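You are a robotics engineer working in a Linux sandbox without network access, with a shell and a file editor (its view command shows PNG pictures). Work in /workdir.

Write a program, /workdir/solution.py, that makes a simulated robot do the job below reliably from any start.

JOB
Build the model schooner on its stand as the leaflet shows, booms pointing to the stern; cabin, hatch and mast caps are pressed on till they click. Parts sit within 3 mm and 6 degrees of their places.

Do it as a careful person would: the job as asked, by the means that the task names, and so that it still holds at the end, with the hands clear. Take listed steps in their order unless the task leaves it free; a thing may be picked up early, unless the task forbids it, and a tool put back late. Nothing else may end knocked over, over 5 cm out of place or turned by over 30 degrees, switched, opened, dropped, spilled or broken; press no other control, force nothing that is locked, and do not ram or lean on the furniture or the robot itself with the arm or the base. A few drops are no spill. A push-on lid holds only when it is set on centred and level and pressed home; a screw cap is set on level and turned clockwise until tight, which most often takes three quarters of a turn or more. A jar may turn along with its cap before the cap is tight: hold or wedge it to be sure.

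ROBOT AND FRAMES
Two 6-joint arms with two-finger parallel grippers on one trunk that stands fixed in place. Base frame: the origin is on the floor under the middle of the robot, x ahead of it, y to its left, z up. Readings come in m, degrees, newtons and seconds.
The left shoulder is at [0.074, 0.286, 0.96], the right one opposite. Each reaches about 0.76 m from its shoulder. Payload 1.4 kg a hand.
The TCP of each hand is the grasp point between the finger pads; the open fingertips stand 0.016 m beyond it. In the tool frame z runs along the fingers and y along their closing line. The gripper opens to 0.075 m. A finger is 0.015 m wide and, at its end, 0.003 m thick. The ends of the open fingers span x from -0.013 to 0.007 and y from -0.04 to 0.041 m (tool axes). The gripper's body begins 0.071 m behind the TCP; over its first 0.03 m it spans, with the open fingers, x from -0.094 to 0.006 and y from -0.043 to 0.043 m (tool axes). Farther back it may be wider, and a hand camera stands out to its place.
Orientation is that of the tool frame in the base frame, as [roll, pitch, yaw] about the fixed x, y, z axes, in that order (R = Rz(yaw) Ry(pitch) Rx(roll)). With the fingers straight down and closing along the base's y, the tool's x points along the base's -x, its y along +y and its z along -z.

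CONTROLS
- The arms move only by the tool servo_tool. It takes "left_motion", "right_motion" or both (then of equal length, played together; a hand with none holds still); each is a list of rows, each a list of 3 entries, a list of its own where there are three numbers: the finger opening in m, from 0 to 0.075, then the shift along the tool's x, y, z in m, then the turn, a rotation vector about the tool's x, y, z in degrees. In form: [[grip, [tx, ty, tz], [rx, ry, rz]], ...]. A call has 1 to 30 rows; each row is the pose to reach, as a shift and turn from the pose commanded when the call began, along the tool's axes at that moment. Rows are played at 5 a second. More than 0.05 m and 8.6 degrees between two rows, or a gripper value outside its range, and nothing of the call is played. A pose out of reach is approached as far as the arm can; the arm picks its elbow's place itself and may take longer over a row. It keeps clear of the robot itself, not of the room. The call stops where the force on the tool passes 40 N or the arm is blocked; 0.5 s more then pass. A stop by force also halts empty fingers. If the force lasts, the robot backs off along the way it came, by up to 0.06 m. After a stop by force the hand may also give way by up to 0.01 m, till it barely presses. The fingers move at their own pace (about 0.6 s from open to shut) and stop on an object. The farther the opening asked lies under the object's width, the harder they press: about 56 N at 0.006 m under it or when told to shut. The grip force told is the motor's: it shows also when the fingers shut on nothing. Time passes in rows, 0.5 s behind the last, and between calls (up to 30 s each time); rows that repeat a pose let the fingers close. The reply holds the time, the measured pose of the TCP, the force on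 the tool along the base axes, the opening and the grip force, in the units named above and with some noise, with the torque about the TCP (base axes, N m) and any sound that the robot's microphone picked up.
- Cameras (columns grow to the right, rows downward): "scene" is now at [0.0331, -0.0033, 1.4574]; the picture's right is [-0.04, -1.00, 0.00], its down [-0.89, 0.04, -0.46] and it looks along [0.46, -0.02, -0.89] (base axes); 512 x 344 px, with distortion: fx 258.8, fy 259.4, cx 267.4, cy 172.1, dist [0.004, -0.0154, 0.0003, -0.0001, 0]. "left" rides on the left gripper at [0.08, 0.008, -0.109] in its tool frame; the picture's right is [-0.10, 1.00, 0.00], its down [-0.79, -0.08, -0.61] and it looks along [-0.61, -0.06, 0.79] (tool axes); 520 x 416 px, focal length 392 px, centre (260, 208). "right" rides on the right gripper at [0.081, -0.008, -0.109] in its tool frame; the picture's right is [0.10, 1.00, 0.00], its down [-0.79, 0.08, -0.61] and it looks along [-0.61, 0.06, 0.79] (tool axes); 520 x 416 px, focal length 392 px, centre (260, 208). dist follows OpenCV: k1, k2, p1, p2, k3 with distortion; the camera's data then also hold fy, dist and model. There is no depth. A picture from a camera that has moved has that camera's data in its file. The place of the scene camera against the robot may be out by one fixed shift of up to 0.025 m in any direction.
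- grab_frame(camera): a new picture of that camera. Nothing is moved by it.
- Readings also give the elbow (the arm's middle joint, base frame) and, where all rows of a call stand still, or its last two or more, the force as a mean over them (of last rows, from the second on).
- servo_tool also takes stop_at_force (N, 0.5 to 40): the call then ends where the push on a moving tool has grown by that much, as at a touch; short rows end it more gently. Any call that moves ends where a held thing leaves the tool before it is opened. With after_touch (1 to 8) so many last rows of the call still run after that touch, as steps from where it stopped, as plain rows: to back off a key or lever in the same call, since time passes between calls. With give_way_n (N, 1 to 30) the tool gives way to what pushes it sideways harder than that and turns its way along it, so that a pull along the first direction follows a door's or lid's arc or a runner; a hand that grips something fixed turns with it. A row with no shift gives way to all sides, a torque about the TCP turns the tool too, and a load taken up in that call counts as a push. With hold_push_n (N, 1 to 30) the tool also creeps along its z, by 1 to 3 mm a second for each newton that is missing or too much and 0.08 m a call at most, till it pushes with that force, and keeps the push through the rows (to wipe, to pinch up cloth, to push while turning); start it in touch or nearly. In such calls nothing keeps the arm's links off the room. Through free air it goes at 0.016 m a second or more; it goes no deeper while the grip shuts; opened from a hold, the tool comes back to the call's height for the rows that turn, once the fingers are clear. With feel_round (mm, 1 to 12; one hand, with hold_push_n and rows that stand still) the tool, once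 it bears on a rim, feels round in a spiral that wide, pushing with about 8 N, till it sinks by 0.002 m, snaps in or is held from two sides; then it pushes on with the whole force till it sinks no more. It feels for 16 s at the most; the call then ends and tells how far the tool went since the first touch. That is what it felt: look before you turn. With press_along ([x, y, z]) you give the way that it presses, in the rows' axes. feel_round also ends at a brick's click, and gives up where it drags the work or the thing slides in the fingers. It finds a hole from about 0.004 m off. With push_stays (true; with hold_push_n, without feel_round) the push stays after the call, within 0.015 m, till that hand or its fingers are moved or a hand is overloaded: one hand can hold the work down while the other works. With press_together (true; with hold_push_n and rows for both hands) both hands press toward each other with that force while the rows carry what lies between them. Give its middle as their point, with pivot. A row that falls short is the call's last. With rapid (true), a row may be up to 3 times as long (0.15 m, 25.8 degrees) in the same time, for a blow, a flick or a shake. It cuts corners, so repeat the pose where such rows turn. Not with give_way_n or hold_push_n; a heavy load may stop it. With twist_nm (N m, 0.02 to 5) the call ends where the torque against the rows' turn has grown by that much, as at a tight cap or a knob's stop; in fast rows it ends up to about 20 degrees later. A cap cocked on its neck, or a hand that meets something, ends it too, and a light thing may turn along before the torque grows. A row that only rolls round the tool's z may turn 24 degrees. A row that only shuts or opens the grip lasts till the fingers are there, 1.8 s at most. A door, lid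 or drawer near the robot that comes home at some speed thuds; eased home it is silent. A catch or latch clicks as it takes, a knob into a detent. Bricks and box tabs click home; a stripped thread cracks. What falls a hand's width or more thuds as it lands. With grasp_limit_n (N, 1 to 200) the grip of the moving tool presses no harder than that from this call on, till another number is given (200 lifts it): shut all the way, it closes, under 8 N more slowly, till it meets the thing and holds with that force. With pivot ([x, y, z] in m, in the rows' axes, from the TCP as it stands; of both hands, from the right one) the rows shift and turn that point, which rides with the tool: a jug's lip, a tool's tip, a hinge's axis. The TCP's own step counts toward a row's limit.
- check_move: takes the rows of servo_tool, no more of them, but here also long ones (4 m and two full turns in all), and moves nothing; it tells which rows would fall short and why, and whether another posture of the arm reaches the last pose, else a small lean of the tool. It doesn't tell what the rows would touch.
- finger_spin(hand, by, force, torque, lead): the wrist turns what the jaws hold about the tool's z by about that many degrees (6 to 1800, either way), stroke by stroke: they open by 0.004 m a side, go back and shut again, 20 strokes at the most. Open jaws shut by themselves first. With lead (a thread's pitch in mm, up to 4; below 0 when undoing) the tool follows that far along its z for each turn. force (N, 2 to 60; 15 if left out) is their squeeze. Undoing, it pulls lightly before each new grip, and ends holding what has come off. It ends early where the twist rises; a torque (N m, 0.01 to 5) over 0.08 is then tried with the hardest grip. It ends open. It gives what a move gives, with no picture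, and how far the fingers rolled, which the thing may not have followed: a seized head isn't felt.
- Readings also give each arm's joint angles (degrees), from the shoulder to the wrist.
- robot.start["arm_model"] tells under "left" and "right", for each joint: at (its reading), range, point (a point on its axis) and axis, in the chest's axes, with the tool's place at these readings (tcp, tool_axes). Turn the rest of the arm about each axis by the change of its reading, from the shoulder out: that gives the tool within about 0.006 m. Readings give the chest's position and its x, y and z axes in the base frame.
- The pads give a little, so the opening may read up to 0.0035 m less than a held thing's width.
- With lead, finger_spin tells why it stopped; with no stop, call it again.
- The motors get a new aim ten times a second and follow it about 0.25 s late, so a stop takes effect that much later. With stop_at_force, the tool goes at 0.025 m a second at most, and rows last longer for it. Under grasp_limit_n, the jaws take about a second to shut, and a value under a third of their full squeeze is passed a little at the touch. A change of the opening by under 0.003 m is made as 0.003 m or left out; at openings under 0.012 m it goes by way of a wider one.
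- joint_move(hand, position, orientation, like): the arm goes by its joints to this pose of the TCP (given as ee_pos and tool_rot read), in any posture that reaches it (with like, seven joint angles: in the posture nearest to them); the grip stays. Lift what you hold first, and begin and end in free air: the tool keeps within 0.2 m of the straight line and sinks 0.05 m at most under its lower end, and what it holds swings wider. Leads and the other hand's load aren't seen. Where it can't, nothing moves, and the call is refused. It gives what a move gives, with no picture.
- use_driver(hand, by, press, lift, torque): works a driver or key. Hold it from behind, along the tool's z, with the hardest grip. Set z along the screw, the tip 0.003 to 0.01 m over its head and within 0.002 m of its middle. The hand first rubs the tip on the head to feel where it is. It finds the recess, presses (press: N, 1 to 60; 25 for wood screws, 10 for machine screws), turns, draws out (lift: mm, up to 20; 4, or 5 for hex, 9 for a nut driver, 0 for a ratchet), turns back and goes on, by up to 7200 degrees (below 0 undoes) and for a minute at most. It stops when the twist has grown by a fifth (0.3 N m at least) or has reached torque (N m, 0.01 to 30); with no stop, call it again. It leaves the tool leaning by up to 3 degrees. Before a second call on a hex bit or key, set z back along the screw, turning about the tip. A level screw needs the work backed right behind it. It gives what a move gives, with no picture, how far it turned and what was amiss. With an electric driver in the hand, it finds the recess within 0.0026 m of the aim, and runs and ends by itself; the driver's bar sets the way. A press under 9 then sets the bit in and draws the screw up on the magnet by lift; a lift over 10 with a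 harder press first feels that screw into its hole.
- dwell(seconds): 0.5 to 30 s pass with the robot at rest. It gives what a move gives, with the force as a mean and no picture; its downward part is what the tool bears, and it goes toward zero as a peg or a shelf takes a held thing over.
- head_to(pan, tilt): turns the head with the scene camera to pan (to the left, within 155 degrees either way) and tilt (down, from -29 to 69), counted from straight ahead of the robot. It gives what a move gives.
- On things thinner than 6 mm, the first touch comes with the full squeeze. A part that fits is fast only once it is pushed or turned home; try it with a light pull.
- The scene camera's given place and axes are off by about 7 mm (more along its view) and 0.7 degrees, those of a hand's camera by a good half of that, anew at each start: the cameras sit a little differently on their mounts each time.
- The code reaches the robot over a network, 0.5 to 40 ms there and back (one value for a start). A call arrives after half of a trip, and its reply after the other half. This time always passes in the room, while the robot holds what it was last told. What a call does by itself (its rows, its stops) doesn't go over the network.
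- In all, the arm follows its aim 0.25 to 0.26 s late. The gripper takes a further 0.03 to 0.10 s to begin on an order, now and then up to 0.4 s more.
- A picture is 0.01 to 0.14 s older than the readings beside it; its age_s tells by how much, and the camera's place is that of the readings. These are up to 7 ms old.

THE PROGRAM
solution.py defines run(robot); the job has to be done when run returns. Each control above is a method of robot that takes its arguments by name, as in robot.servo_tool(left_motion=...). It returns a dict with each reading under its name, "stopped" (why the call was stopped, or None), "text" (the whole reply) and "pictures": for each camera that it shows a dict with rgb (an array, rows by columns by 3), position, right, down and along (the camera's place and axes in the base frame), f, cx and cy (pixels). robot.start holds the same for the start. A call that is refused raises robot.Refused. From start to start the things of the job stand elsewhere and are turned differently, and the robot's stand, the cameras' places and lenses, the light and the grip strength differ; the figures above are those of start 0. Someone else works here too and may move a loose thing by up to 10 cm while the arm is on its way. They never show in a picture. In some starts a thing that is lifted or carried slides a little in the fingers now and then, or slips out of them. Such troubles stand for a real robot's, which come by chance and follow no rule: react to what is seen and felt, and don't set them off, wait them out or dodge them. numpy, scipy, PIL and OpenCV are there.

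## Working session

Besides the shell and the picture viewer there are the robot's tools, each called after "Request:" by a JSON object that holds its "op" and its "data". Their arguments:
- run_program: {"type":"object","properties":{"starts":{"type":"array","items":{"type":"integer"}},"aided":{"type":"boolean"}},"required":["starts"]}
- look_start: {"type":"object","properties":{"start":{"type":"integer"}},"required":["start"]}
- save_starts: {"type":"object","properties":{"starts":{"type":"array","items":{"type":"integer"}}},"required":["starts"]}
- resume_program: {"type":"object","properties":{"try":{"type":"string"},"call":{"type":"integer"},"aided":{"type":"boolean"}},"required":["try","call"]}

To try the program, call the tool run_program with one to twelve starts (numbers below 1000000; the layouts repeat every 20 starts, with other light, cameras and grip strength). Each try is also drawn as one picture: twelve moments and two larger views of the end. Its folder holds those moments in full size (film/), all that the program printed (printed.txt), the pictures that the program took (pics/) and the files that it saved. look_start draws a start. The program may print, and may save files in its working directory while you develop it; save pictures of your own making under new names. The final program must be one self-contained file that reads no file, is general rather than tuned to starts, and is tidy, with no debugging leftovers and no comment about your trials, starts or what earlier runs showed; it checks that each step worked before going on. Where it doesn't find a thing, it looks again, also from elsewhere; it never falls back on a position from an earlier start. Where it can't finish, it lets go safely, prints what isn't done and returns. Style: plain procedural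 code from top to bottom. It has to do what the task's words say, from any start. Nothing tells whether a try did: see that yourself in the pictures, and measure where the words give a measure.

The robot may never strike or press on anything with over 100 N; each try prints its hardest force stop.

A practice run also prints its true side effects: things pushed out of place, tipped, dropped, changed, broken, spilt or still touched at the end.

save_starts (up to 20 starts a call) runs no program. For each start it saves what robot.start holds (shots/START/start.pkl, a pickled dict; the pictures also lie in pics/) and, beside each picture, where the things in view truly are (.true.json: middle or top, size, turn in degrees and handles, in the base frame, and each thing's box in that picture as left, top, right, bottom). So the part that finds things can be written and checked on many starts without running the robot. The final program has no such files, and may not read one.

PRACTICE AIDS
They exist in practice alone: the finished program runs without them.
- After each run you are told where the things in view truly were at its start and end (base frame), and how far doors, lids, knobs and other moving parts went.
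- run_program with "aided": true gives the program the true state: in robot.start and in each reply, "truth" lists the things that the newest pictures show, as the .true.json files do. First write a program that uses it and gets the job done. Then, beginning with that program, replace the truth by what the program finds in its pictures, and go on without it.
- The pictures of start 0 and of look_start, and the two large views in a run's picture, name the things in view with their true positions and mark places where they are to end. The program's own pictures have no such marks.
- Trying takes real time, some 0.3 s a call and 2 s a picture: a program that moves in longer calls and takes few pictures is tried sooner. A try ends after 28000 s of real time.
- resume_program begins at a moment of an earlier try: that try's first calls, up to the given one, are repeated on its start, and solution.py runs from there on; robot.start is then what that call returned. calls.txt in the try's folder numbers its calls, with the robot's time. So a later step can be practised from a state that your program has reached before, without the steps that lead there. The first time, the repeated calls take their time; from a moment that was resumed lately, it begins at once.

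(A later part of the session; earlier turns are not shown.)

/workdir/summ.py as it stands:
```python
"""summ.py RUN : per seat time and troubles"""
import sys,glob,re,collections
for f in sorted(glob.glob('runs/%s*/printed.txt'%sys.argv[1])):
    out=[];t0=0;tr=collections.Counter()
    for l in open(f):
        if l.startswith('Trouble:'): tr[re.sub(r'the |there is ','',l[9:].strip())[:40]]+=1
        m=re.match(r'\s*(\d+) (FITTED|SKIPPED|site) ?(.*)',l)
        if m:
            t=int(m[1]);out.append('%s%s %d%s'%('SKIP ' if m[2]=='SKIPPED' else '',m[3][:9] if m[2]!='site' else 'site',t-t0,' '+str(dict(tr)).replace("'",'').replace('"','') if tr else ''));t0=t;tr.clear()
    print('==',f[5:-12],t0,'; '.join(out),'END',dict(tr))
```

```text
truly, at the end (base frame, m): model stand middle [0.607, 0.472, 0.768], turned 51.0 degrees; black keel middle [0.597, 0.473, 0.763], turned 54.0 degrees; red hull plank middle [0.369, 0.127, 0.746], turned -87.0 degrees; white hull plank middle [0.605, 0.34, 0.746], turned -81.0 degrees; blue hull plank middle [0.323, 0.431, 0.746], turned -77.0 degrees; model deck middle [0.208, 0.456, 0.745], turned -84.0 degrees; model helm middle [0.426, -0.074, 0.747], turned 69.0 degrees; model cask middle [0.418, -0.167, 0.768], turned 180.0 degrees; model bowsprit middle [0.329, 0.082, 0.745], turned 71.0 degrees; jib sail middle [0.567, -0.24, 0.815], turned -83.0 degrees; model mast middle [0.551, -0.105, 0.817], turned -83.0 degrees; model mast middle [0.558, -0.16, 0.817], turned -83.0 degrees; large gaff sail middle [0.519, -0.141, 0.817], turned -76.0 degrees; small gaff sail middle [0.503, -0.244, 0.813], turned -83.0 degrees; model cabin middle [0.351, -0.117, 0.773], turned -71.0 degrees; cargo hatch middle [0.429, -0.278, 0.77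], turned -36.0 degrees
#445 survey n0
2911   #446 survey n3
2915   #447 survey n9
Trouble: the stand can't be found
2915 TROUBLE 
2950   #448 survey n4
2952   #449 survey n6
2956   #450 survey n14
2959   #451 survey n5
2963   #452 survey n3 bad white 
2965   #453 survey n1
2970   #454 survey n5
2976   #455 survey n8
2981   #456 survey n5
2984   #457 survey n0
2988   #458 survey n0
2994   #459 survey n0
2997   #460 survey n7
2999   #461 survey n12
LIMIT
END clock 3034.6 pics 461 calls 1019 real 7428 cpu 1555 fitted 0
.....................................................................................................................................................................................................................................................................................................................................................................................................................................................................................................................................................................................................................................................................................................................................................................................................................................................................................................................................................................................................................................................................................................................................................................................................................................................................................................................................................................................................................................................................................................................................................................................................................................................................................................................................................................................................................................................................................................................................................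...........................................................................................................................

start 184: the program did not end by itself; ended at 1926 s after 861 calls; force stops 0; side effects: none; picture: runs/017_start184/film.png
truly, at the start (base frame, m): model stand middle [0.605, -0.065, 0.794], turned 25.0 degrees; black keel middle [0.325, -0.075, 0.746], turned -89.0 degrees; red hull plank middle [0.387, -0.054, 0.746], turned -85.0 degrees; white hull plank middle [0.632, 0.312, 0.746], turned 108.0 degrees; yellow hull plank middle [0.523, 0.256, 0.746], turned -89.0 degrees; blue hull plank middle [0.445, 0.246, 0.746], turned -88.0 degrees; model deck middle [0.358, 0.236, 0.745], turned -93.0 degrees; model helm middle [0.716, -0.365, 0.747], turned 52.0 degrees; model cask middle [0.554, -0.24, 0.753], turned -37.0 degrees; model cask middle [0.472, -0.086, 0.753], turned -130.0 degrees; model bowsprit middle [0.395, -0.254, 0.746], turned -2.0 degrees; model mast middle [0.611, -0.29, 0.817], turned -89.0 degrees; large gaff sail middle [0.53, -0.318, 0.817], turned -84.0 degrees; small gaff sail middle [0.548, -0.424, 0.813], turned -89.0 degrees; model cabin middle [0.482, -0.264, 0.773], turned -91.0 degrees; cargo hatch middle [0.483, -0.462, 0.77], turned 170.0 degrees
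truly, at the end (base frame, m): model stand middle [0.492, -0.019, 0.794], turned -117.0 degrees; white hull plank middle [0.491, -0.021, 0.798], turned -117.0 degrees; yellow hull plank middle [0.49, -0.023, 0.81], turned -116.0 degrees; blue hull plank middle [0.49, -0.024, 0.822], turned -116.0 degrees; model deck middle [0.49, -0.024, 0.833], turned -117.0 degrees; model cask middle [0.471, -0.089, 0.842], turned 148.0 degrees; model cask middle [0.45, -0.078, 0.842], turned -107.0 degrees; model bowsprit middle [0.43, -0.144, 0.838], turned -116.0 degrees; jib sail middle [0.613, -0.426, 0.815], turned -89.0 degrees; model mast middle [0.508, 0.011, 0.892], turned -63.0 degrees; model mast middle [0.474, -0.056, 0.892], turned -102.0 degrees; large gaff sail middle [0.529, 0.05, 0.916], turned -118.0 degrees; small gaff sail middle [0.488, -0.031, 0.913], turned -118.0 degrees; model cabin middle [0.522, 0.04, 0.848], turned -117.0 degrees; cargo hatch middle [0.489, -0.025, 0.845], turned -116.0 degrees; leaflet middle [0.852, -0.007, 0.873], turned -93.0 degrees
5 err [15  1  1]
1847   #285 check large  0.46/0.78/196 s1 mast 0.81/1.10/56 s4 n18 err [15  0  1]
1847   seat large gaff [ 0.2  0.2  2.1 -0.2  0.2 -0.1] true [15.3  0.1  2.7] yaw -1 tilt 3
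1847 FITTED large gaff
1847 small gaff right legs 1  value 4.8 width 13.7 tilt 57 to [457.4 -60.5 864.2]
1857   slipped small gaff 0.74 0.83 [-0.1  0.1 -0.1  0.4 -0.3 -0.8]
1857   #286 hover small  0.56/0.83/120 s3 n11 err [ 8 -1  1]
1861   #287 hover small  0.57/0.80/133 s2 n11 err [ 8 -1  1]
1865   grip miss [ 2.8 -1.1  3.5]
1867   grip miss [-1.9 -0.1 -0.9]
1870   grip miss [-2.8  1.4 -5.2]
1871   width 11.9 of 13.7 moved [ 1.7 -0.1  1.5]
1874   #288 lifted small  BAD 0.30/0.55/106 s2 n7 err [17 -2  0]
1878   #289 over small  BAD 0.25/0.47/99 s9 mast unseen n3 err [21 -5  1]
1886   #290 left small  BAD 0.39/0.71/132 s42 mast 0.83/1.12/92 s1 n9 err [22 -4  1]
1886   seen [ 0.1 -0.6  8.8]
1892   slipped small gaff 0.81 0.89 [-0.6  0.6 -0.9  1.5  1.1  1.8]
1892   #291 left small  0.57/0.89/119 s25 mast 0.89/1.19/119 s1 n7 err [15  0  1]
1892   seen [ 1.7 -1.5 10. ]
1896   run in 1.2 6.9
1898   run in 0.8 5.1
1898   slipped small gaff 0.91 1.02 [ 1.3 -0.5  1.3  1.5 -0.8 -0.3]
1898   #292 left small  0.71/1.02/116 s7 mast 0.87/1.19/119 s1 n7 err [13 -1  2]
1898   #293 right small  0.54/0.76/91 s10 mast 0.64/0.86/13 s2 n4 err [13 -1  2]
1898   seen [-0.7  1.9  3.8]
1901   run in 0.9 5.2
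1904   run in 0.8 4.6
1904   #294 left small  0.73/1.03/120 s2 mast 0.89/1.19/119 s1 n7 err [13  0  1]
1904   #295 right small  0.59/0.81/88 s7 mast BAD 0.37/0.65/13 s1 n4 bad mast err [13  0  1]
1904   seen [-0.3 -0.7  4.6]
1907   peck 0 0 [ 0.5 -0.1 -8.5]
1907   #296 left small  0.77/1.07/113 s1 mast 0.89/1.20/107 s2 n7 err [13  0  2]
1907   #297 right small  0.58/0.79/88 s2 mast unseen n3 err [13  0  2]
1907   seen [-0.   0.5 -8.7]
1911   down 0 [ 2.6 -1.  62.7]
1913   down 0 [ 1.7 -1.1 34.3]
1915   down 0 [ 1.6 -1.6  6.9]
1917   down 0 [-0.7 -0.5  0.9]
1918   down 0 [-0.7 -0.5  0.9]
1919   down 1 [ 0.2 -0.5 -0.5]
1925   slipped stand 0.91 1.05 [ 1.4  0.2 -0.   0.  -0.   0.5]
1925   slipped large gaff 0.67 0.95 [ 0.   0.  -0.1 -0.5 -0.8 -4.3]
1925   #298 check small  0.70/1.01/101 s7 mast 0.60/0.84/35 s9 n7 err [16 -2  2]
1925   slipped stand 0.7 0.78 [-1.2 -3.5  0.   0.   0.  -0.2]
1925   #299 check small  0.55/0.85/139 s9 mast BAD 0.52/0.50/26 s2 n7 bad mast err [14  2  2]
1925   seat small gaff [ 0.  -0.1  0.3 -0.1  0.4 -1.6] true [15.5  1.4  2. ] yaw -2 tilt 5
1925 FITTED small gaff

start 185: the program did not end by itself; ended at 625 s after 193 calls; force stops 0; side effects: ms lift0 is still touched; picture: runs/017_start185/film.png
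truly, at the start (base frame, m): model stand middle [0.558, -0.005, 0.794], turned 131.0 degrees; black keel middle [0.302, 0.045, 0.746], turned 84.0 degrees; red hull plank middle [0.386, 0.027, 0.746], turned -96.0 degrees; white hull plank middle [0.649, 0.315, 0.746], turned -72.0 degrees; yellow hull plank middle [0.517, 0.28, 0.746], turned -90.0 degrees; blue hull plank middle [0.431, 0.284, 0.746], turned -93.0 degrees; model deck middle [0.341, 0.313, 0.745], turned -90.0 degrees; model helm middle [0.596, -0.176, 0.747], turned 23.0 degrees; model cask middle [0.558, -0.163, 0.753], turned 170.0 degrees; model cask middle [0.664, -0.299, 0.753], turned -86.0 degrees; model bowsprit middle [0.418, -0.192, 0.746], turned 137.0 degrees; jib sail middle [0.547, -0.435, 0.815], turned -93.0 degrees; large gaff sail middle [0.519, -0.368, 0.817], turned -95.0 degrees; small gaff sail middle [0.483, -0.429, 0.813], turned -93.0 degrees; model cabin middle [0.31, -0.408, 0.773], turned -48.0 degrees; cargo hatch middle [0.369, -0.438, 0.77], turned 159.0 degrees
truly, at the end (base frame, m): model stand middle [0.487, 0.012, 0.794], turned -96.0 degrees; black keel middle [0.486, 0.018, 0.861], turned -96.0 degrees; red hull plank middle [0.386, 0.027, 0.746], turned -96.0 degrees; white hull plank middle [0.649, 0.315, 0.746], turned -72.0 degrees; yellow hull plank middle [0.517, 0.28, 0.746], turned -90.0 degrees; blue hull plank middle [0.431, 0.284, 0.746], turned -93.0 degrees; model deck middle [0.341, 0.313, 0.745], turned -90.0 degrees; jib sail middle [0.547, -0.435, 0.815], turned -93.0 degrees; model mast middle [0.554, -0.3, 0.817], turned -93.0 degrees; model mast middle [0.551, -0.355, 0.817], turned -93.0 degrees; large gaff sail middle [0.519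, -0.368, 0.817], turned -95.0 degrees; small gaff sail middle [0.483, -0.429, 0.813], turned -93.0 degrees; model cabin middle [0.31, -0.408, 0.773], turned -48.0 degrees; leaflet middle [0.809, -0.057, 0.873], turned -104.0 degrees
helm [ 654.  -293.3  746.9] #50 #51 cask 0.28/0.40/2 cask 0.30/0.42/0
 426   #52 survey n9
 432   #53 survey n2
 435   #54 survey n4
 438   #55 survey n6
 445   #56 survey n4
 447   #57 survey n2
 451   #58 survey n5
 457   slipped ARM 0.23 0.97 [-0.   0.4  0.   0.   0.   0. ]
 457   #59 survey n7
 459   #60 survey n11
 461   #61 survey n12
 467   #62 survey n6
 472   #63 survey n5
 474   #64 survey n1
 479   #65 survey n10
 490   inspect cask [ 654.6 -291.8  748.8] #66 #67 cask 0.73/0.95/26 cask 0.18/0.38/-2
 507   inspect helm [ 585.7 -164.2  748.5] #68 #69 helm 0.28/0.52/8 helm 0.26/0.41/1
 518   inspect helm [ 654.7 -291.3  748.4] #70 #71 helm 0.09/0.07/-10 helm 0.04/0.03/-11
 534   inspect helm [479.8  69.9 748.4] #72 #73 helm 0.33/0.43/-0 helm 0.32/0.54/-1
 534 THINGS missing ['helm'] off ('stand', array([13, -5,  0])) ('red pl', array([14, -3,  0])) ('blue p', array([15, -4,  0])) ('yellow', array([16, -5,  0])) ('deck', array([16, -4,  0])) ('keel', array([13, -4,  0])) ('white ', array([16, -6,  0])) ('mast', array([10, -5,  0])) ('mast', array([ 9, -5,  0])) ('jib', array([ 8, -5,  0])) ('small ', array([ 9, -3,  1])) ('large ', array([ 9, -4,  1])) ('cabin', array([10, -2,  0])) ('hatch', array([ 9, -3, -1])) ('bowspr', array([12, -4,  0])) ('cap', array([-54,   8,  -1])) ('cap', array([10, -3, -1])) ('cask', array([11, -5,  0])) ('cask', array([0, 1, 6]))
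 534 site [476.6  10.6] -95 2.8
 534 stand right legs 1  value 3.4 width 5.5 tilt 31 to [476.6  10.6 740. ]
 553   #74 hover stand 0.60/0.90/225 s3 n1 err [13 -6  0]
 555   #75 hover stand 0.63/0.92/226 s8 n1 err [13 -6  0]
 559   grip miss [0.3 0.9 0.8]
 560   width 5.4 of 5.5 moved [-0.5 -0.3 -0.9]
 563   #76 lifted stand 0.59/0.84/195 s4 n1 err [11 -5 -2]
 571   #77 over stand 0.49/0.73/195 s3 n5 err [10 -2 -2]
 576   put [-0.9 -1.3  1.5 -0.1  0.2 -0.1]
 580   #78 put down stand 0.56/0.84/233 s3 n6 err [11 -3  0]
 580 keel left legs 1  value 4.6 width 26.1 tilt 3 to [475.5   9.2 767.2]
 594   #79 hover keel 0.49/0.83/79 s1 n3 err [12  0  0]
 596   #80 hover keel 0.46/0.79/79 s2 n3 err [12  0  0]
 599   grip miss [ 0.2 -0.5  0. ]
 600   width 24.1 of 26.1 moved [-1.1  2.1 -1.5]
 601   #81 lifted keel 0.43/0.68/68 s2 n2 err [13 -1  0]
 610   slipped stand 0.77 0.95 [-1.  -1.   0.2  0.2 -0.1  0.3]
 610   #82 over keel 0.41/0.66/66 s1 stand 0.74/0.95/75 s3 n6 err [11 -1  2]
 620   #83 right keel 0.45/0.56/97 s5 stand 0.67/0.95/80 s1 n3 err [12  0  0]
 620   seen [-0.5 -1.8  7.6 -0.5 -2.1  7.8]

start 186: the program ran to its end; ended at 3001 s after 1295 calls; force stops 0; side effects: ms truck0 is still touched; picture: runs/017_start186/film.png
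truly, at the start (base frame, m): model stand middle [0.575, -0.094, 0.794], turned 49.0 degrees; black keel middle [0.355, -0.18, 0.746], turned 2.0 degrees; red hull plank middle [0.415, 0.054, 0.746], turned -112.0 degrees; white hull plank middle [0.673, 0.235, 0.746], turned 81.0 degrees; yellow hull plank middle [0.537, 0.334, 0.746], turned -87.0 degrees; blue hull plank middle [0.442, 0.361, 0.746], turned -98.0 degrees; model deck middle [0.348, 0.387, 0.745], turned -92.0 degrees; model helm middle [0.429, 0.033, 0.759], turned 120.0 degrees; model cask middle [0.585, -0.411, 0.753], turned 22.0 degrees; model bowsprit middle [0.359, -0.463, 0.746], turned 132.0 degrees; jib sail middle [0.527, -0.392, 0.815], turned -96.0 degrees; model mast middle [0.541, -0.257, 0.817], turned -96.0 degrees; model mast middle [0.535, -0.312, 0.817], turned -96.0 degrees; large gaff sail middle [0.474, -0.278, 0.817], turned -96.0 degrees; small gaff sail middle [0.463, -0.382, 0.813], turned -96.0 degrees; model cabin middle [0.428, -0.196, 0.768], turned -128.0 degrees
truly, at the end (base frame, m): model stand middle [0.532, 0.004, 0.794], turned -86.0 degrees; black keel middle [0.532, 0.009, 0.774], turned -86.0 degrees; red hull plank middle [0.532, 0.005, 0.786], turned -86.0 degrees; white hull plank middle [0.533, 0.002, 0.798], turned -86.0 degrees; yellow hull plank middle [0.533, 0.0, 0.81], turned -86.0 degrees; blue hull plank middle [0.533, -0.002, 0.822], turned -86.0 degrees; model deck middle [0.533, -0.002, 0.833], turned -86.0 degrees; model helm middle [0.524, 0.114, 0.844], turned -85.0 degrees; jib sail middle [0.54, -0.103, 0.889], turned -87.0 degrees; model mast middle [0.531, 0.033, 0.891], turned -71.0 degrees; model mast middle [0.536, -0.037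, 0.892], turned -71.0 degrees; large gaff sail middle [0.527, 0.074, 0.92], turned -84.0 degrees; small gaff sail middle [0.534, -0.008, 0.913], turned -86.0 degrees; model cabin middle [0.528, 0.07, 0.848], turned -87.0 degrees; mast cap middle [0.531, 0.032, 0.965], turned 174.0 degrees; mast cap middle [0.34, -0.31, 0.771], turned -73.0 degrees
0.87/35 s2 mast 0.82/0.97/14 s3 n5
2985   seen [-1.1 -0.7 -6. ]
2990   down 0 [ 1.2 -0.7  2.6]
2991   down 1 [ 0.2 -1.4  1.4]
2992   down 2 [-0.5 -1.8  0.1]
2994   press 7 [-1.2 -0.5  0.2] [4.3, -2.9, 9.5]
2995   press 11 [ 0.5 -1.3 -1.6] [-1.1, 0.2, 10.5]
2997   press 15 [-2.5  0.4 -3.3] [-2.2, 1.3, 13.0]
2998   press 19 [-3.9 -0.6 -4.3] [0.8, -1.3, 17.7]
2999   heard snap
2999   press 23 [-4.3  1.3 -8.4] [-1.3, 1.9, 20.1]
LIMIT
END clock 3001.3 pics 460 calls 1296 real 8083 cpu 831 fitted 16
..............................................................................................................................................................................................................................................................................................................................................................................................................................................................................................................................................................................................................................................................................................................................................................................................................................................................................................................................................................................................................................................................................................................................................................................................................................................................................................................................................................................................................................................................................................................................................................................................................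..................................................................................................................................................................................................................................................................................................................................................................................................................................................................

start 187: the program did not end by itself; ended at 1169 s after 476 calls; force stops 0; side effects: none; picture: runs/017_start187/film.png
truly, at the start (base frame, m): model stand middle [0.504, 0.087, 0.794], turned -29.0 degrees; black keel middle [0.388, -0.088, 0.746], turned 153.0 degrees; red hull plank middle [0.217, -0.111, 0.746], turned 93.0 degrees; white hull plank middle [0.665, 0.353, 0.746], turned 140.0 degrees; yellow hull plank middle [0.397, 0.322, 0.746], turned -88.0 degrees; blue hull plank middle [0.324, 0.334, 0.746], turned -88.0 degrees; model deck middle [0.223, 0.269, 0.745], turned -101.0 degrees; model helm middle [0.49, -0.025, 0.747], turned -62.0 degrees; model cask middle [0.45, -0.121, 0.765], turned -76.0 degrees; model bowsprit middle [0.278, 0.088, 0.746], turned 93.0 degrees; jib sail middle [0.49, -0.387, 0.815], turned -88.0 degrees; model mast middle [0.485, -0.252, 0.817], turned -88.0 degrees; model mast middle [0.487, -0.307, 0.817], turned -88.0 degrees; large gaff sail middle [0.31, -0.276, 0.817], turned -87.0 degrees; small gaff sail middle [0.425, -0.386, 0.813], turned -88.0 degrees; model cabin middle [0.304, -0.153, 0.749], turned 89.0 degrees
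truly, at the end (base frame, m): model stand middle [0.414, 0.078, 0.794], turned -118.0 degrees; red hull plank middle [0.415, 0.079, 0.786], turned -118.0 degrees; white hull plank middle [0.413, 0.076, 0.798], turned -118.0 degrees; yellow hull plank middle [0.413, 0.075, 0.81], turned -117.0 degrees; blue hull plank middle [0.412, 0.073, 0.822], turned -117.0 degrees; model deck middle [0.412, 0.073, 0.833], turned -117.0 degrees; model bowsprit middle [0.278, 0.088, 0.746], turned 93.0 degrees; model mast middle [0.485, -0.252, 0.817], turned -88.0 degrees; model mast middle [0.487, -0.307, 0.817], turned -88.0 degrees; large gaff sail middle [0.31, -0.276, 0.817], turned -87.0 degrees; model cabin middle [0.445, 0.137, 0.848], turned -117.0 degrees; cargo hatch middle [0.186, -0.243, 0.746], turned -82.0 degrees; leaflet middle [0.748, -0.001, 0.873], turned -91.0 degrees
 0.59/0.92/98 s3 n6 bad cask err [ 9 -4  0]
1108   grip miss [ 1.7 -1.4  0.5]
1110   grip miss [-0.7 -1.6  1.5]
1113   grip miss [-0.5  0.5  1.7]
1114   width 33.1 of 33.5 moved [-0.1 -0.8 -1. ]
1116   #161 lifted cabin 0.71/1.02/82 s2 n5 err [ 9 -4  0]
1124   #162 over cabin 0.70/1.03/82 s3 deck 0.70/0.95/51 s1 n2 err [ 9 -4  0]
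1134   #163 right cabin 0.54/0.82/107 s2 deck 0.45/0.66/49 s1 n7 err [ 9 -4  0]
1134   seen [-0.4 -0.6  9. ]
1140   slipped stand 0.9 0.97 [ 0.5 -1.1  0.  -0.   0.   0.4]
1140   #164 right cabin 0.49/0.75/95 s3 deck 0.68/0.91/86 s2 n6 err [ 9 -4  0]
1140   seen [-0.5 -1.4  8.9]
1143   run in 0.8 5.7
1146   run in 0.8 6.2
1146   #165 right cabin 0.55/0.84/92 s1 deck 0.62/0.80/87 s1 n6 err [ 9 -4  1]
1146   #166 left cabin 0.68/1.01/82 s7 deck 0.65/0.88/46 s3 n2 err [ 9 -4  1]
1146   seen [1.9 1.1 6. ]
1150   run in 0.5 6.2
1150   #167 right cabin 0.57/0.89/88 s2 deck 0.61/0.82/88 s1 n6 err [ 8 -5  0]
1150   #168 left cabin 0.68/1.00/82 s4 deck 0.64/0.83/47 s1 n2 err [ 8 -5  0]
1150   seen [-0.6  0.2  6.3]
1154   peck 0 0 [ 0.4  0.6 -8.4]
1154   #169 right cabin 0.46/0.75/76 s2 deck 0.60/0.82/88 s1 n5 err [ 9 -5  0]
1154   #170 left cabin 0.66/0.99/82 s2 deck 0.54/0.79/55 s0 n2 err [ 9 -5  0]
1154   seen [ 0.4  0.4 -8.5]
1157   down 0 [0.5 0.2 2.4]
1158   down 1 [0.3 0.1 1.8]
1159   down 2 [ 0.5 -0.   1.3]
1160   press 7 [-0.1 -0.1  0.4] [-0.1, -1.1, 8.7]
1162   press 11 [-0.2  0.2 -0.3] [1.8, -0.3, 11.0]
1163   heard snap
1163   press 15 [-1.2  0.6 -1.9] [-2.6, 1.4, 12.0]
1168   slipped stand 0.88 0.94 [ 0.8 -0.2  0.  -0.   0.   0.7]
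1168   slipped cabin 0.71 0.79 [ 0.1 -0.1  1.   0.3  1.8 18. ]
1168   #171 check cabin 0.51/0.79/90 s10 deck 0.68/0.82/87 s1 n5 err [10 -1  1]
1168   slipped cabin 0.4 1.0 [ -0.    0.2  -0.2  -1.4  -3.1 -19.3]
1168   #172 check cabin 0.65/1.00/98 s10 deck 0.67/0.88/79 s4 n2 err [10 -3  1]
1168   seat cabin [-0.1 -0.2  1.1 -0.5  1.1  0.3] true [10.2 -3.4  1.7] yaw 0 tilt 0
1168 FITTED cabin
1168   room hatch inf [] None
Trouble: there is no way to move the hatch
1168 TROUBLE 
1168   room hatch inf [] None
Trouble: there is no way to move the hatch
1168 TROUBLE 
1168   room hatch inf [] None
Trouble: there is no way to move the hatch
1168 TROUBLE 
1168   room hatch inf [] None
Trouble: there is no way to move the hatch
1168 TROUBLE 
1168   room hatch inf [] None
Trouble: there is no way to move the hatch
1168 TROUBLE 
1168   room hatch inf [] None
Trouble: there is no way to move the hatch
1168 TROUBLE

start 188: the program ran to its end; ended at 2877 s after 1307 calls; force stops 0; side effects: none; picture: runs/017_start188/film.png
truly, at the start (base frame, m): model stand middle [0.518, 0.027, 0.794], turned -107.0 degrees; black keel middle [0.231, 0.131, 0.746], turned 99.0 degrees; red hull plank middle [0.341, 0.044, 0.746], turned 67.0 degrees; white hull plank middle [0.566, 0.298, 0.746], turned -86.0 degrees; yellow hull plank middle [0.462, 0.346, 0.746], turned 91.0 degrees; blue hull plank middle [0.327, 0.444, 0.746], turned -88.0 degrees; model deck middle [0.238, 0.499, 0.745], turned -87.0 degrees; model helm middle [0.313, -0.027, 0.759], turned 26.0 degrees; model cask middle [0.447, -0.343, 0.753], turned -130.0 degrees; model cask middle [0.536, -0.196, 0.753], turned 47.0 degrees; model bowsprit middle [0.358, -0.002, 0.753], turned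 -177.0 degrees; jib sail middle [0.502, -0.263, 0.815], turned -89.0 degrees; model mast middle [0.5, -0.128, 0.817], turned -89.0 degrees; model mast middle [0.501, -0.183, 0.817], turned -89.0 degrees; large gaff sail middle [0.436, -0.156, 0.817], turned -89.0 degrees; small gaff sail middle [0.437, -0.261, 0.813], turned -89.0 degrees
truly, at the end (base frame, m): model stand middle [0.462, 0.107, 0.794], turned -74.0 degrees; black keel middle [0.46, 0.112, 0.774], turned -74.0 degrees; red hull plank middle [0.462, 0.108, 0.786], turned -74.0 degrees; white hull plank middle [0.463, 0.106, 0.798], turned -74.0 degrees; yellow hull plank middle [0.463, 0.104, 0.81], turned -74.0 degrees; blue hull plank middle [0.463, 0.102, 0.822], turned -75.0 degrees; model deck middle [0.463, 0.102, 0.833], turned -75.0 degrees; model helm middle [0.432, 0.214, 0.844], turned -76.0 degrees; model cask middle [0.469, 0.035, 0.842], turned 169.0 degrees; model cask middle [0.493, 0.042, 0.842], turned -89.0 degrees; model bowsprit middle [0.5, -0.027, 0.838], turned -72.0 degrees; jib sail middle [0.49, 0.004, 0.889], turned -74.0 degrees; model mast middle [0.452, 0.139, 0.892], turned -51.0 degrees; model mast middle [0.473, 0.066, 0.892], turned -62.0 degrees; large gaff sail middle [0.44, 0.181, 0.917], turned -74.0 degrees; small gaff sail middle [0.466, 0.094, 0.913], turned -77.0 degrees
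mast unseen n9 bad cap
2856   seat cap [-0.3  0.4  1.8 -1.4 -1.6 -4.1]
2856 FITTED fore cap
2861   slipped mast 0.91 1.02 [-0.   0.1 -0.  -1.5  0.  -0.1]
2861   slipped mast 0.93 1.02 [-0.   0.   0.1 -0.3 -0.  -0. ]
2861   #429 ship deck 0.70/0.96/127 s1 n21 bad tray err [ 2 -8  0]
2871   slipped mast 0.81 0.88 [-0.   0.  -0.  -0.2 -0.3 -0. ]
2871   #430 ship deck 0.79/0.99/83 s2 n20 bad keel err [ 2 -8  0]
The schooner is built.
END clock 2876.5 pics 430 calls 1308 real 8679 cpu 843 fitted 19
.............................................................................................................................................................................................................................................................................................................................................................................................................................................................................................................................................................................................................................................................................................................................................................................................................................................................................................................................................................................................................................................................................................................................................................................................................................................................................................................................................................................................................................................................................................................................................................................................................................................................................................................................................................................................................................................................................................................................................................................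...................................................................................................

start 189: the program did not end by itself; ended at 1955 s after 842 calls; force stops 0; side effects: none; picture: runs/017_start189/film.png
truly, at the start (base frame, m): model stand middle [0.503, -0.097, 0.794], turned -59.0 degrees; black keel middle [0.291, -0.062, 0.746], turned -98.0 degrees; red hull plank middle [0.427, 0.1, 0.746], turned 10.0 degrees; white hull plank middle [0.596, 0.435, 0.746], turned 114.0 degrees; yellow hull plank middle [0.45, 0.304, 0.746], turned -84.0 degrees; blue hull plank middle [0.356, 0.334, 0.746], turned -88.0 degrees; model deck middle [0.256, 0.325, 0.745], turned -90.0 degrees; model helm middle [0.623, -0.331, 0.747], turned -87.0 degrees; model cask middle [0.661, -0.217, 0.753], turned -59.0 degrees; model cask middle [0.476, -0.449, 0.753], turned -164.0 degrees; model bowsprit middle [0.365, -0.115, 0.746], turned 103.0 degrees; jib sail middle [0.588, -0.383, 0.815], turned -84.0 degrees; model mast middle [0.574, -0.248, 0.817], turned -84.0 degrees; model mast middle [0.579, -0.303, 0.817], turned -84.0 degrees; large gaff sail middle [0.48, -0.299, 0.817], turned -86.0 degrees; small gaff sail middle [0.523, -0.386, 0.813], turned -84.0 degrees
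truly, at the end (base frame, m): model stand middle [0.456, 0.0, 0.794], turned -94.0 degrees; black keel middle [0.456, 0.005, 0.774], turned -94.0 degrees; red hull plank middle [0.456, 0.001, 0.786], turned -94.0 degrees; white hull plank middle [0.456, -0.002, 0.798], turned -94.0 degrees; yellow hull plank middle [0.455, -0.004, 0.81], turned -95.0 degrees; blue hull plank middle [0.455, -0.005, 0.822], turned -95.0 degrees; model deck middle [0.456, -0.006, 0.833], turned -94.0 degrees; model helm middle [0.463, 0.111, 0.844], turned -94.0 degrees; model cask middle [0.661, -0.217, 0.753], turned -59.0 degrees; model bowsprit middle [0.446, -0.139, 0.838], turned -94.0 degrees; jib sail middle [0.363, -0.358, 0.783], turned -168.0 degrees; model mast middle [0.498, 0.35, 0.746], turned -156.0 degrees; model mast middle [0.27, 0.06, 0.746], turned -174.0 degrees; large gaff sail middle [0.48, -0.299, 0.817], turned -86.0 degrees; model cabin middle [0.461, 0.066, 0.848], turned -94.0 degrees; cargo hatch middle [0.455, -0.006, 0.845], turned -95.0 degrees
FITTED helm
1756   #264 confirm small  0.62/0.91/187 s3 n5 err [13 10  1]
1756 bowsprit right legs 1  value 4.8 width 10.1 tilt 5 to [ 430.  -126.4  837.8]
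1766   #265 hover bowspr 0.83/1.17/86 s2 n7 bad jib deck yellow err [17 10  0]
1768   #266 hover bowspr 0.83/1.17/89 s1 n7 bad jib deck blue p yellow err [17 10  0]
1772   grip miss [-0.2 -0.5  0. ]
1773   width 8.9 of 10.1 moved [-0.1  0.6 -0.3]
1774   #267 lifted bowspr 0.76/1.06/77 s1 n3 err [17 10  0]
1782   #268 over bowspr 0.72/1.06/77 s0 deck 0.57/0.77/43 s4 n5 err [17 10 -1]
1793   #269 left bowspr 0.51/0.82/108 s5 deck 0.64/0.95/146 s2 n16 bad jib cap err [16 10  0]
1793   seen [-1.7  0.1 10. ]
1800   slipped bowsprit 0.88 0.95 [-0.  -0.4 -0.3  0.2  0.1 -0.1]
1800   #270 left bowspr 0.64/0.95/125 s1 deck 0.69/0.95/160 s6 n15 bad jib err [16  9 -1]
1800   seen [-2.1  0.1 10.7]
1805   run in 0.3 6.0
1805   #271 left bowspr 0.58/0.89/127 s2 deck 0.70/0.97/160 s5 n15 bad jib err [18 10 -2]
1805   #272 right bowspr 0.71/1.05/75 s11 deck 0.62/0.73/35 s11 n5 err [18 10 -2]
1805   seen [-0.8 -0.5  6.3]
1810   run in 0.9 5.7
1812   run in 0.7 5.8
1812   #273 left bowspr 0.58/0.91/126 s1 deck 0.69/0.96/160 s3 n15 bad jib err [17 10 -1]
1812   #274 right bowspr 0.71/1.05/74 s3 deck 0.65/0.76/35 s10 n5 err [17 10 -1]
1812   seen [-0.   0.2  5.8]
1817   peck 0 0 [ 1.1  0.3 -8.7]
1817   #275 left bowspr 0.64/0.98/109 s3 deck 0.66/0.92/146 s1 n15 bad jib err [17 10 -2]
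1817   #276 right bowspr 0.70/1.04/75 s1 deck 0.51/0.54/34 s8 n4 err [17 10 -2]
1817   seen [ 0.7  0.9 -7.8]
1821   down 0 [-0.   0.3 -0.7]
1825   #277 check bowspr 0.62/0.94/136 s8 deck 0.73/0.97/145 s2 n15 bad jib err [16 10 -1]
1825   #278 check bowspr 0.74/1.08/92 s2 deck 0.70/0.97/85 s1 n6 err [17 10 -1]
1825   seat bowsprit [ 0.   0.1  0.5 -0.9 -0.1  0.1] true [16.9  9.8 -0.6] yaw -1 tilt 0
1825 FITTED bowsprit
1842   #279 confirm jib BAD 0.03/0.03/199 s0 n8 bad cap err [ -1 -85 -32]
1848   #280 confirm jib BAD 0.04/0.09/184 s4 n16 err [ -1 -85 -32]
1854   #281 survey n8 bad cap
1858   #282 survey n4 bad cap
1893   inspect jib [ 422.9 -298.2  746.8] #283 #284 jib 0.26/0.26/-23 jib 0.22/0.22/-32
1901   #285 survey n1
1905   #286 survey n12
1910   #287 survey n1
1912   #288 survey n1
1919   #289 survey n9 bad blue p
1921   #290 survey n12 bad yellow
1929   #291 survey n0
1933   #292 survey n3
1940   #293 survey n10
1942   #294 survey n7 bad cap
1944   #295 survey n5
1949   #296 survey n8 bad cap
1951   #297 survey n0
1955   #298 survey n13

start 190: the program ran to its end; ended at 2446 s after 1101 calls; force stops 0; side effects: none; picture: runs/017_start190/film.png
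truly, at the start (base frame, m): model stand middle [0.562, -0.021, 0.794], turned -134.0 degrees; black keel middle [0.331, -0.076, 0.746], turned -175.0 degrees; red hull plank middle [0.544, -0.182, 0.746], turned 179.0 degrees; white hull plank middle [0.62, 0.297, 0.746], turned 100.0 degrees; yellow hull plank middle [0.505, 0.268, 0.746], turned -96.0 degrees; blue hull plank middle [0.408, 0.297, 0.746], turned -98.0 degrees; model deck middle [0.303, 0.279, 0.745], turned -100.0 degrees; model helm middle [0.412, -0.087, 0.747], turned -146.0 degrees; model cask middle [0.345, -0.281, 0.753], turned -174.0 degrees; model cask middle [0.551, -0.451, 0.753], turned -160.0 degrees; model bowsprit middle [0.546, -0.218, 0.745], turned -4.0 degrees; jib sail middle [0.514, -0.468, 0.815], turned -94.0 degrees; model mast middle [0.523, -0.333, 0.817], turned -94.0 degrees; large gaff sail middle [0.48, -0.349, 0.817], turned -93.0 degrees; small gaff sail middle [0.449, -0.461, 0.813], turned -94.0 degrees; model cabin middle [0.275, -0.355, 0.773], turned 101.0 degrees
truly, at the end (base frame, m): model stand middle [0.426, -0.005, 0.794], turned -94.0 degrees; black keel middle [0.426, 0.0, 0.774], turned -93.0 degrees; red hull plank middle [0.426, -0.004, 0.786], turned -93.0 degrees; white hull plank middle [0.426, -0.007, 0.798], turned -93.0 degrees; yellow hull plank middle [0.426, -0.009, 0.81], turned -93.0 degrees; blue hull plank middle [0.426, -0.01, 0.822], turned -93.0 degrees; model deck middle [0.425, -0.011, 0.833], turned -93.0 degrees; model helm middle [0.432, 0.106, 0.844], turned -93.0 degrees; model cask middle [0.41, -0.076, 0.842], turned -164.0 degrees; model bowsprit middle [0.419, -0.144, 0.838], turned -90.0 degrees; jib sail middle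 [0.42, -0.112, 0.889], turned -92.0 degrees; model mast middle [0.427, 0.025, 0.891], turned -166.0 degrees; model mast middle [0.424, -0.048, 0.891], turned -19.0 degrees; large gaff sail middle [0.605, -0.236, 0.745], turned -157.0 degrees; small gaff sail middle [0.427, -0.02, 0.914], turned -96.0 degrees; model cabin middle [0.43, 0.061, 0.848], turned -94.0 degrees
rge gaff'
2434 TROUBLE CRASH Traceback (most recent call last):
  File "solution.py", line 2862, in persist
    return step(*arguments)
  File "solution.py", line 2848, in check_the_ship
    if go_to_see([parts["large gaff"], parts["jib"]], middle, 0.34, [view.pose[:3, 3] for view in views], arms=[arm]):
                  ~~~~~^^^^^^^^^^^^^^
KeyError: 'large gaff'

Giving up: a step has failed again and again
Not done: large gaff
END clock 2445.6 pics 371 calls 1102 real 7568 cpu 749 fitted 18
.......................................................................................................................................................................................................................................................................................................................................................................................................................................................................................................................................................................................................................................................................................................................................................................................................................................................................................................................................................................................................................................................................................................................................................................................................................................................................................................................................................................................................................................................................................................................................................................................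.........................................................................................................................................................................................................................................................................................................................................................................................................................................................................................

start 193: the program ran to its end; ended at 3001 s after 1306 calls; force stops 0; side effects: ms truck0 is still touched; picture: runs/017_start193/film.png
truly, at the start (base frame, m): model stand middle [0.502, -0.138, 0.794], turned -86.0 degrees; black keel middle [0.343, -0.077, 0.746], turned -72.0 degrees; red hull plank middle [0.543, 0.06, 0.746], turned -168.0 degrees; yellow hull plank middle [0.53, 0.279, 0.746], turned 95.0 degrees; blue hull plank middle [0.426, 0.322, 0.746], turned -91.0 degrees; model deck middle [0.325, 0.293, 0.745], turned -90.0 degrees; model helm middle [0.743, -0.242, 0.747], turned 170.0 degrees; model cask middle [0.425, -0.061, 0.753], turned -153.0 degrees; model cask middle [0.367, -0.09, 0.753], turned -83.0 degrees; model bowsprit middle [0.645, -0.135, 0.746], turned 67.0 degrees; jib sail middle [0.641, -0.412, 0.815], turned -85.0 degrees; model mast middle [0.63, -0.277, 0.817], turned -85.0 degrees; model mast middle [0.634, -0.332, 0.817], turned -85.0 degrees; large gaff sail middle [0.519, -0.33, 0.817], turned -98.0 degrees; small gaff sail middle [0.576, -0.414, 0.813], turned -85.0 degrees; model cabin middle [0.402, -0.284, 0.773], turned 129.0 degrees
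truly, at the end (base frame, m): model stand middle [0.446, 0.02, 0.794], turned -85.0 degrees; black keel middle [0.446, 0.026, 0.774], turned -85.0 degrees; white hull plank middle [0.447, 0.019, 0.798], turned -85.0 degrees; yellow hull plank middle [0.447, 0.017, 0.81], turned -85.0 degrees; blue hull plank middle [0.447, 0.015, 0.822], turned -85.0 degrees; model deck middle [0.447, 0.015, 0.833], turned -85.0 degrees; model helm middle [0.751, -0.247, 0.747], turned -176.0 degrees; model cask middle [0.441, -0.052, 0.842], turned -137.0 degrees; model cask middle [0.465, -0.049, 0.842], turned -80.0 degrees; model bowsprit middle [0.461, -0.118, 0.838], turned -79.0 degrees; jib sail middle [0.456, -0.086, 0.889], turned -87.0 degrees; model mast middle [0.444, 0.051, 0.891], turned 26.0 degrees; model mast middle [0.451, -0.021, 0.892], turned -88.0 degrees; large gaff sail middle [0.442, 0.092, 0.919], turned -87.0 degrees; small gaff sail middle [0.45, 0.007, 0.913], turned -87.0 degrees; model cabin middle [0.441, 0.086, 0.848], turned 94.0 degrees
2.7 1.3]
2981   #424 hover cap 0.78/1.06/42 s6 n12 bad bowspr
2984   #425 hover cap 0.72/1.01/42 s0 n12 bad bowspr
2987   grip miss [-0.5  0.   2.2]
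2989   grip miss [-0.7 -0.1 -2.6]
2992   grip miss [ 0.5 -0.3 -0.9]
2993   width 13.5 of 14.6 moved [-0.9  0.7  0.7]
2997   down 0 [ 0.7 -0.8  1.8]
2998   down 1 [ 1.1 -0.9  1.2]
3000   press 7 [-0.3  0.5 -0.3] [3.3, -2.5, 7.9]
3001   press 11 [-0.5 -0.4 -1.5] [-0.8, 0.5, 10.4]
LIMIT
END clock 3001.2 pics 425 calls 1307 real 8225 cpu 813 fitted 16
................................................................................................................................................................................................................................................................................................................................................................................................................................................................................................................................................................................................................................................................................................................................................................................................................................................................................................................................................................................................................................................................................................................................................................................................................................................................................................................................................................................................................................................................................................................................................................................................................................................................................................................................................................................................................................................................................................................................................................................................................................................................................

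start 198: the program ran to its end; ended at 3003 s after 1363 calls; force stops 0; side effects: none; picture: runs/017_start198/film.png
truly, at the start (base frame, m): model stand middle [0.54, 0.002, 0.794], turned 80.0 degrees; black keel middle [0.38, -0.153, 0.746], turned -174.0 degrees; red hull plank middle [0.443, 0.014, 0.746], turned -91.0 degrees; white hull plank middle [0.699, 0.238, 0.746], turned -125.0 degrees; yellow hull plank middle [0.538, 0.261, 0.746], turned -96.0 degrees; blue hull plank middle [0.438, 0.311, 0.746], turned -99.0 degrees; model deck middle [0.314, 0.258, 0.745], turned -93.0 degrees; model helm middle [0.548, -0.266, 0.747], turned 13.0 degrees; model cask middle [0.321, -0.201, 0.753], turned -13.0 degrees; model cask middle [0.63, -0.29, 0.753], turned -139.0 degrees; model bowsprit middle [0.326, -0.496, 0.749], turned -164.0 degrees; jib sail middle [0.539, -0.449, 0.815], turned -94.0 degrees; model mast middle [0.549, -0.313, 0.817], turned -94.0 degrees; large gaff sail middle [0.467, -0.332, 0.817], turned -129.0 degrees; small gaff sail middle [0.475, -0.44, 0.813], turned -94.0 degrees; model cabin middle [0.336, -0.153, 0.761], turned 34.0 degrees
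truly, at the end (base frame, m): model stand middle [0.437, 0.011, 0.794], turned -98.0 degrees; black keel middle [0.438, 0.016, 0.774], turned -98.0 degrees; red hull plank middle [0.437, 0.012, 0.786], turned -98.0 degrees; white hull plank middle [0.437, 0.009, 0.798], turned -98.0 degrees; yellow hull plank middle [0.437, 0.007, 0.81], turned -98.0 degrees; blue hull plank middle [0.437, 0.006, 0.822], turned -98.0 degrees; model deck middle [0.437, 0.005, 0.833], turned -98.0 degrees; model helm middle [0.453, 0.121, 0.845], turned -98.0 degrees; model cask middle [0.439, -0.061, 0.841], turned -152.0 degrees; model cask middle [0.416, -0.058, 0.841], turned -142.0 degrees; model bowsprit middle [0.419, -0.127, 0.838], turned -96.0 degrees; jib sail middle [0.423, -0.095, 0.889], turned -98.0 degrees; model mast middle [0.442, 0.046, 0.892], turned -53.0 degrees; model mast middle [0.432, -0.03, 0.891], turned -86.0 degrees; large gaff sail middle [0.447, 0.089, 0.916], turned -97.0 degrees; small gaff sail middle [0.436, -0.002, 0.913], turned -97.0 degrees
10.2] [-0.2, 0.0, 24.3]
2968   press 31 [ -2.6  -4.5 -10.7] [1.4, 0.5, 26.3]
2975   #431 check cap 0.59/0.87/44 s18 mast unseen n11 bad cap
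2982   #432 check cap 0.61/0.83/42 s10 mast BAD 0.21/0.24/60 s5 n7 bad mast
2982   seat cap [ 0.   0.2  0.8 -0.2  0.   0. ]
2982 FITTED fore cap
2986   #433 ship deck 0.76/1.02/110 s0 n19 bad red pl err [13  4  0]
2998   #434 ship deck 0.80/0.94/94 s0 n16 err [13  4  0]
The schooner is built.
END clock 3003.1 pics 434 calls 1364 real 9070 cpu 900 fitted 19
................................................................................................................................................................................................................................................................................................................................................................................................................................................................................................................................................................................................................................................................................................................................................................................................................................................................................................................................................................................................................................................................................................................................................................................................................................................................................................................................................................................................................................................................................................................................................................................................................................................................................................................................................................................................................................................................................................................................................................................................................................................................................
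```

```bash
cd /workdir; sed -n 1,24p v/load.txt; dmesg 2>/dev/null | tail -5; free -m; cat /sys/fs/cgroup/memory.events 2>/dev/null; cat /sys/fs/cgroup/memory.max; cat v/dry/all.txt; for s in 184 185 187 189; do ls runs/017_start$s | tr '\n' ' ' | cut -c1-100; tail -1 runs/017_start$s/calls.txt | cut -c1-200; stat -c %y runs/017_start$s/printed.txt; done
```

```text
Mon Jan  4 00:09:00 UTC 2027
5.09 2.78 2.16 11/175 5623
USER       PID %CPU %MEM    VSZ   RSS TTY      STAT START   TIME COMMAND
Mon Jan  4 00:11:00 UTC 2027
18.71 8.81 4.45 17/195 5661
USER       PID %CPU %MEM    VSZ   RSS TTY      STAT START   TIME COMMAND
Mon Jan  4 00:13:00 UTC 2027
8.87 8.92 5.07 6/195 5670
USER       PID %CPU %MEM    VSZ   RSS TTY      STAT START   TIME COMMAND
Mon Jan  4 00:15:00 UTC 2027
13.55 9.85 5.83 19/195 5678
USER       PID %CPU %MEM    VSZ   RSS TTY      STAT START   TIME COMMAND
               total        used        free      shared  buff/cache   available
Mem:            3984         353        3278          13         583        3631
Swap:              0           0           0
calls.txt film film.png pics printed.txt solution.py state_blue_plank_382.pkl state_bowsprit_552.pkl
861 1926.0 s grab_frame
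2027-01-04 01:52:04.865630558 +0000
calls.txt film film.png pics printed.txt solution.py state_keel_176.pkl world.pkl 
193 624.8 s servo_tool
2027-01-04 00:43:21.893479866 +0000
calls.txt film film.png pics printed.txt solution.py state_blue_plank_359.pkl state_cabin_431.pkl st
476 1169.4 s grab_frame
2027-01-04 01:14:10.625547436 +0000
calls.txt film film.png pics printed.txt solution.py state_blue_plank_368.pkl state_bowsprit_761.pkl
842 1955.0 s grab_frame
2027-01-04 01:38:12.353600130 +0000cat: /sys/fs/cgroup/memory.max: No such file or directory
```

```bash
cd /workdir; python summ.py 017
```

```text
== 017_start180 2988 site 388; keel 190; red plank 62; white pla 103; yellow pl 66; blue plan 162; deck 193 {no way to move deck: 1, fingers missed deck: 1}; cabin 274 {no way to move cabin: 1, cabin hasnt got to its place: 1}; hatch 94; helm 140; bowsprit 323 {no way to move bowsprit: 3}; port cask 84; starboard 72; main mast 78; foremast 78; large gaf 111 {large gaff doesnt sit as it should: 1}; small gaf 137 {small gaff doesnt sit as it should: 1}; jib 263 {no room for fingers at jib: 1}; main cap 170 {main cap doesnt sit as it should: 2} END {}
== 017_start181 2982 site 566 {left arm didnt get where it was sent: 1}; keel 159; red plank 139; white pla 406 {yellow plank isnt where it was: 1, left arm was stopped: stopped in row 15 : 1, no way to move white plank: 1}; yellow pl 204; blue plan 80; deck 92; cabin 76; hatch 90; helm 131; bowsprit 83; port cask 135 {cask hasnt got to its place: 1}; starboard 250 {stand isnt where it was: 1}; main mast 67; foremast 67; large gaf 190 {large gaff doesnt sit as it should: 2, large gaff isnt where it was: 1}; small gaf 79; jib 88; main cap 80 END {}
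== 017_start183 354 site 354 END {'left arm was stopped: stopped in row 7 (': 1, "keel can't be found": 1, "stand can't be found": 9}
== 017_start184 1925 site 321; keel 259; red plank 66; white pla 146 {no way to move white plank: 1}; yellow pl 110; blue plan 59; deck 81; cabin 73; hatch 83; SKIP helm 70 {no way to move helm: 10}; bowsprit 82; port cask 123; starboard 104; main mast 70; foremast 87; large gaf 113 {large gaff doesnt sit as it should: 1}; small gaf 78 END {}
== 017_start185 534 site 534 END {}
== 017_start186 2933 site 448; site 126 {stand hasnt got to its place: 1}; keel 295 {out of left arms reach: 1, no way to move keel: 1}; red plank 124; white pla 609 {no way to move white plank: 2, white plank hasnt got to its place: 1, fingers missed white plank: 2, right arm didnt get where it was sent: 1}; yellow pl 74; blue plan 98; deck 89; cabin 162; hatch 80; helm 80; bowsprit 91; SKIP port cask 125 {no free way for left arm: 10}; starboard 92; main mast 77; foremast 71; large gaf 109 {large gaff doesnt sit as it should: 1}; small gaf 112 {small gaff doesnt sit as it should: 1}; jib 71 END {}
== 017_start187 1168 site 317; keel 167; red plank 123 {no way to move red plank: 1}; white pla 252 {white plank isnt where it was: 1, no way to move white plank: 2}; yellow pl 77; blue plan 68; deck 82; cabin 82 END {'no way to move hatch': 6}
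== 017_start188 2856 site 397; site 57 {yellow plank isnt where it was: 1}; keel 157; red plank 115; white pla 204; yellow pl 67; blue plan 79; deck 156; cabin 92; hatch 82; helm 100; bowsprit 177; port cask 326 {no way to move cask: 1, fingers missed cask: 1}; starboard 87; main mast 82; foremast 91; large gaf 116 {large gaff doesnt sit as it should: 1}; small gaf 73; jib 115; main cap 77; fore cap 77; large gaf 81; fore cap 48 END {}
== 017_start189 1825 site 392; keel 220; red plank 69; white pla 107 {no way to move white plank: 1, no room for fingers at white plank: 1}; yellow pl 68; blue plan 68; deck 69; cabin 116; hatch 163; helm 468 {no way to move helm: 2, no room for fingers at jib: 1, no way to move jib: 1, fingers missed helm: 1, helm hasnt got to its place: 1}; bowsprit 85 END {}
== 017_start190 2434 site 355; site 125 {stand isnt where it was: 1}; site 75 {right arm was stopped: stopped in row 7 : 1}; keel 171; red plank 72; white pla 161 {no way to move white plank: 1, left arm was stopped: stopped in row 5 (: 1}; yellow pl 71; blue plan 81; deck 60; cabin 74; hatch 79; helm 81; bowsprit 158; port cask 75; starboard 76; main mast 83; foremast 83; SKIP large gaf 102 {right arm was stopped: stopped in row 15: 1, no way to move large gaff: 9}; small gaf 177 {small gaff doesnt sit as it should: 2}; jib 69; main cap 126 {main cap doesnt sit as it should: 1}; fore cap 80 END {"'large gaff'": 14}
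== 017_start193 2887 site 314; keel 334; red plank 194 {left arm was stopped: stopped in row 5 (: 1}; white pla 287 {no way to move white plank: 3}; yellow pl 74; blue plan 69; deck 61; cabin 81; hatch 102; SKIP helm 341 {fingertips cant get at helm: 4, no way to move helm: 6}; bowsprit 256; port cask 77; starboard 75; main mast 82; foremast 85; large gaf 225 {large gaff doesnt sit as it should: 4}; small gaf 157 {small gaff doesnt sit as it should: 1}; jib 73 END {"main cap doesn't sit as it should": 1}
== 017_start198 2982 site 385; keel 244; red plank 57; white pla 230 {no way to move white plank: 1, left arm was stopped: stopped in row 5 (: 1}; yellow pl 72; blue plan 86 {right arm didnt get where it was sent: 1}; deck 76; cabin 85; hatch 98; helm 282 {no way to move helm: 1}; bowsprit 282 {no way to move bowsprit: 2}; port cask 95; starboard 87; main mast 69; foremast 70; large gaf 84; small gaf 121 {small gaff doesnt sit as it should: 1}; jib 94; main cap 83; fore cap 79; hatch 112 {hatch doesnt sit as it should: 1}; large gaf 52; small gaf 39; main cap 54; fore cap 46 END {}
```

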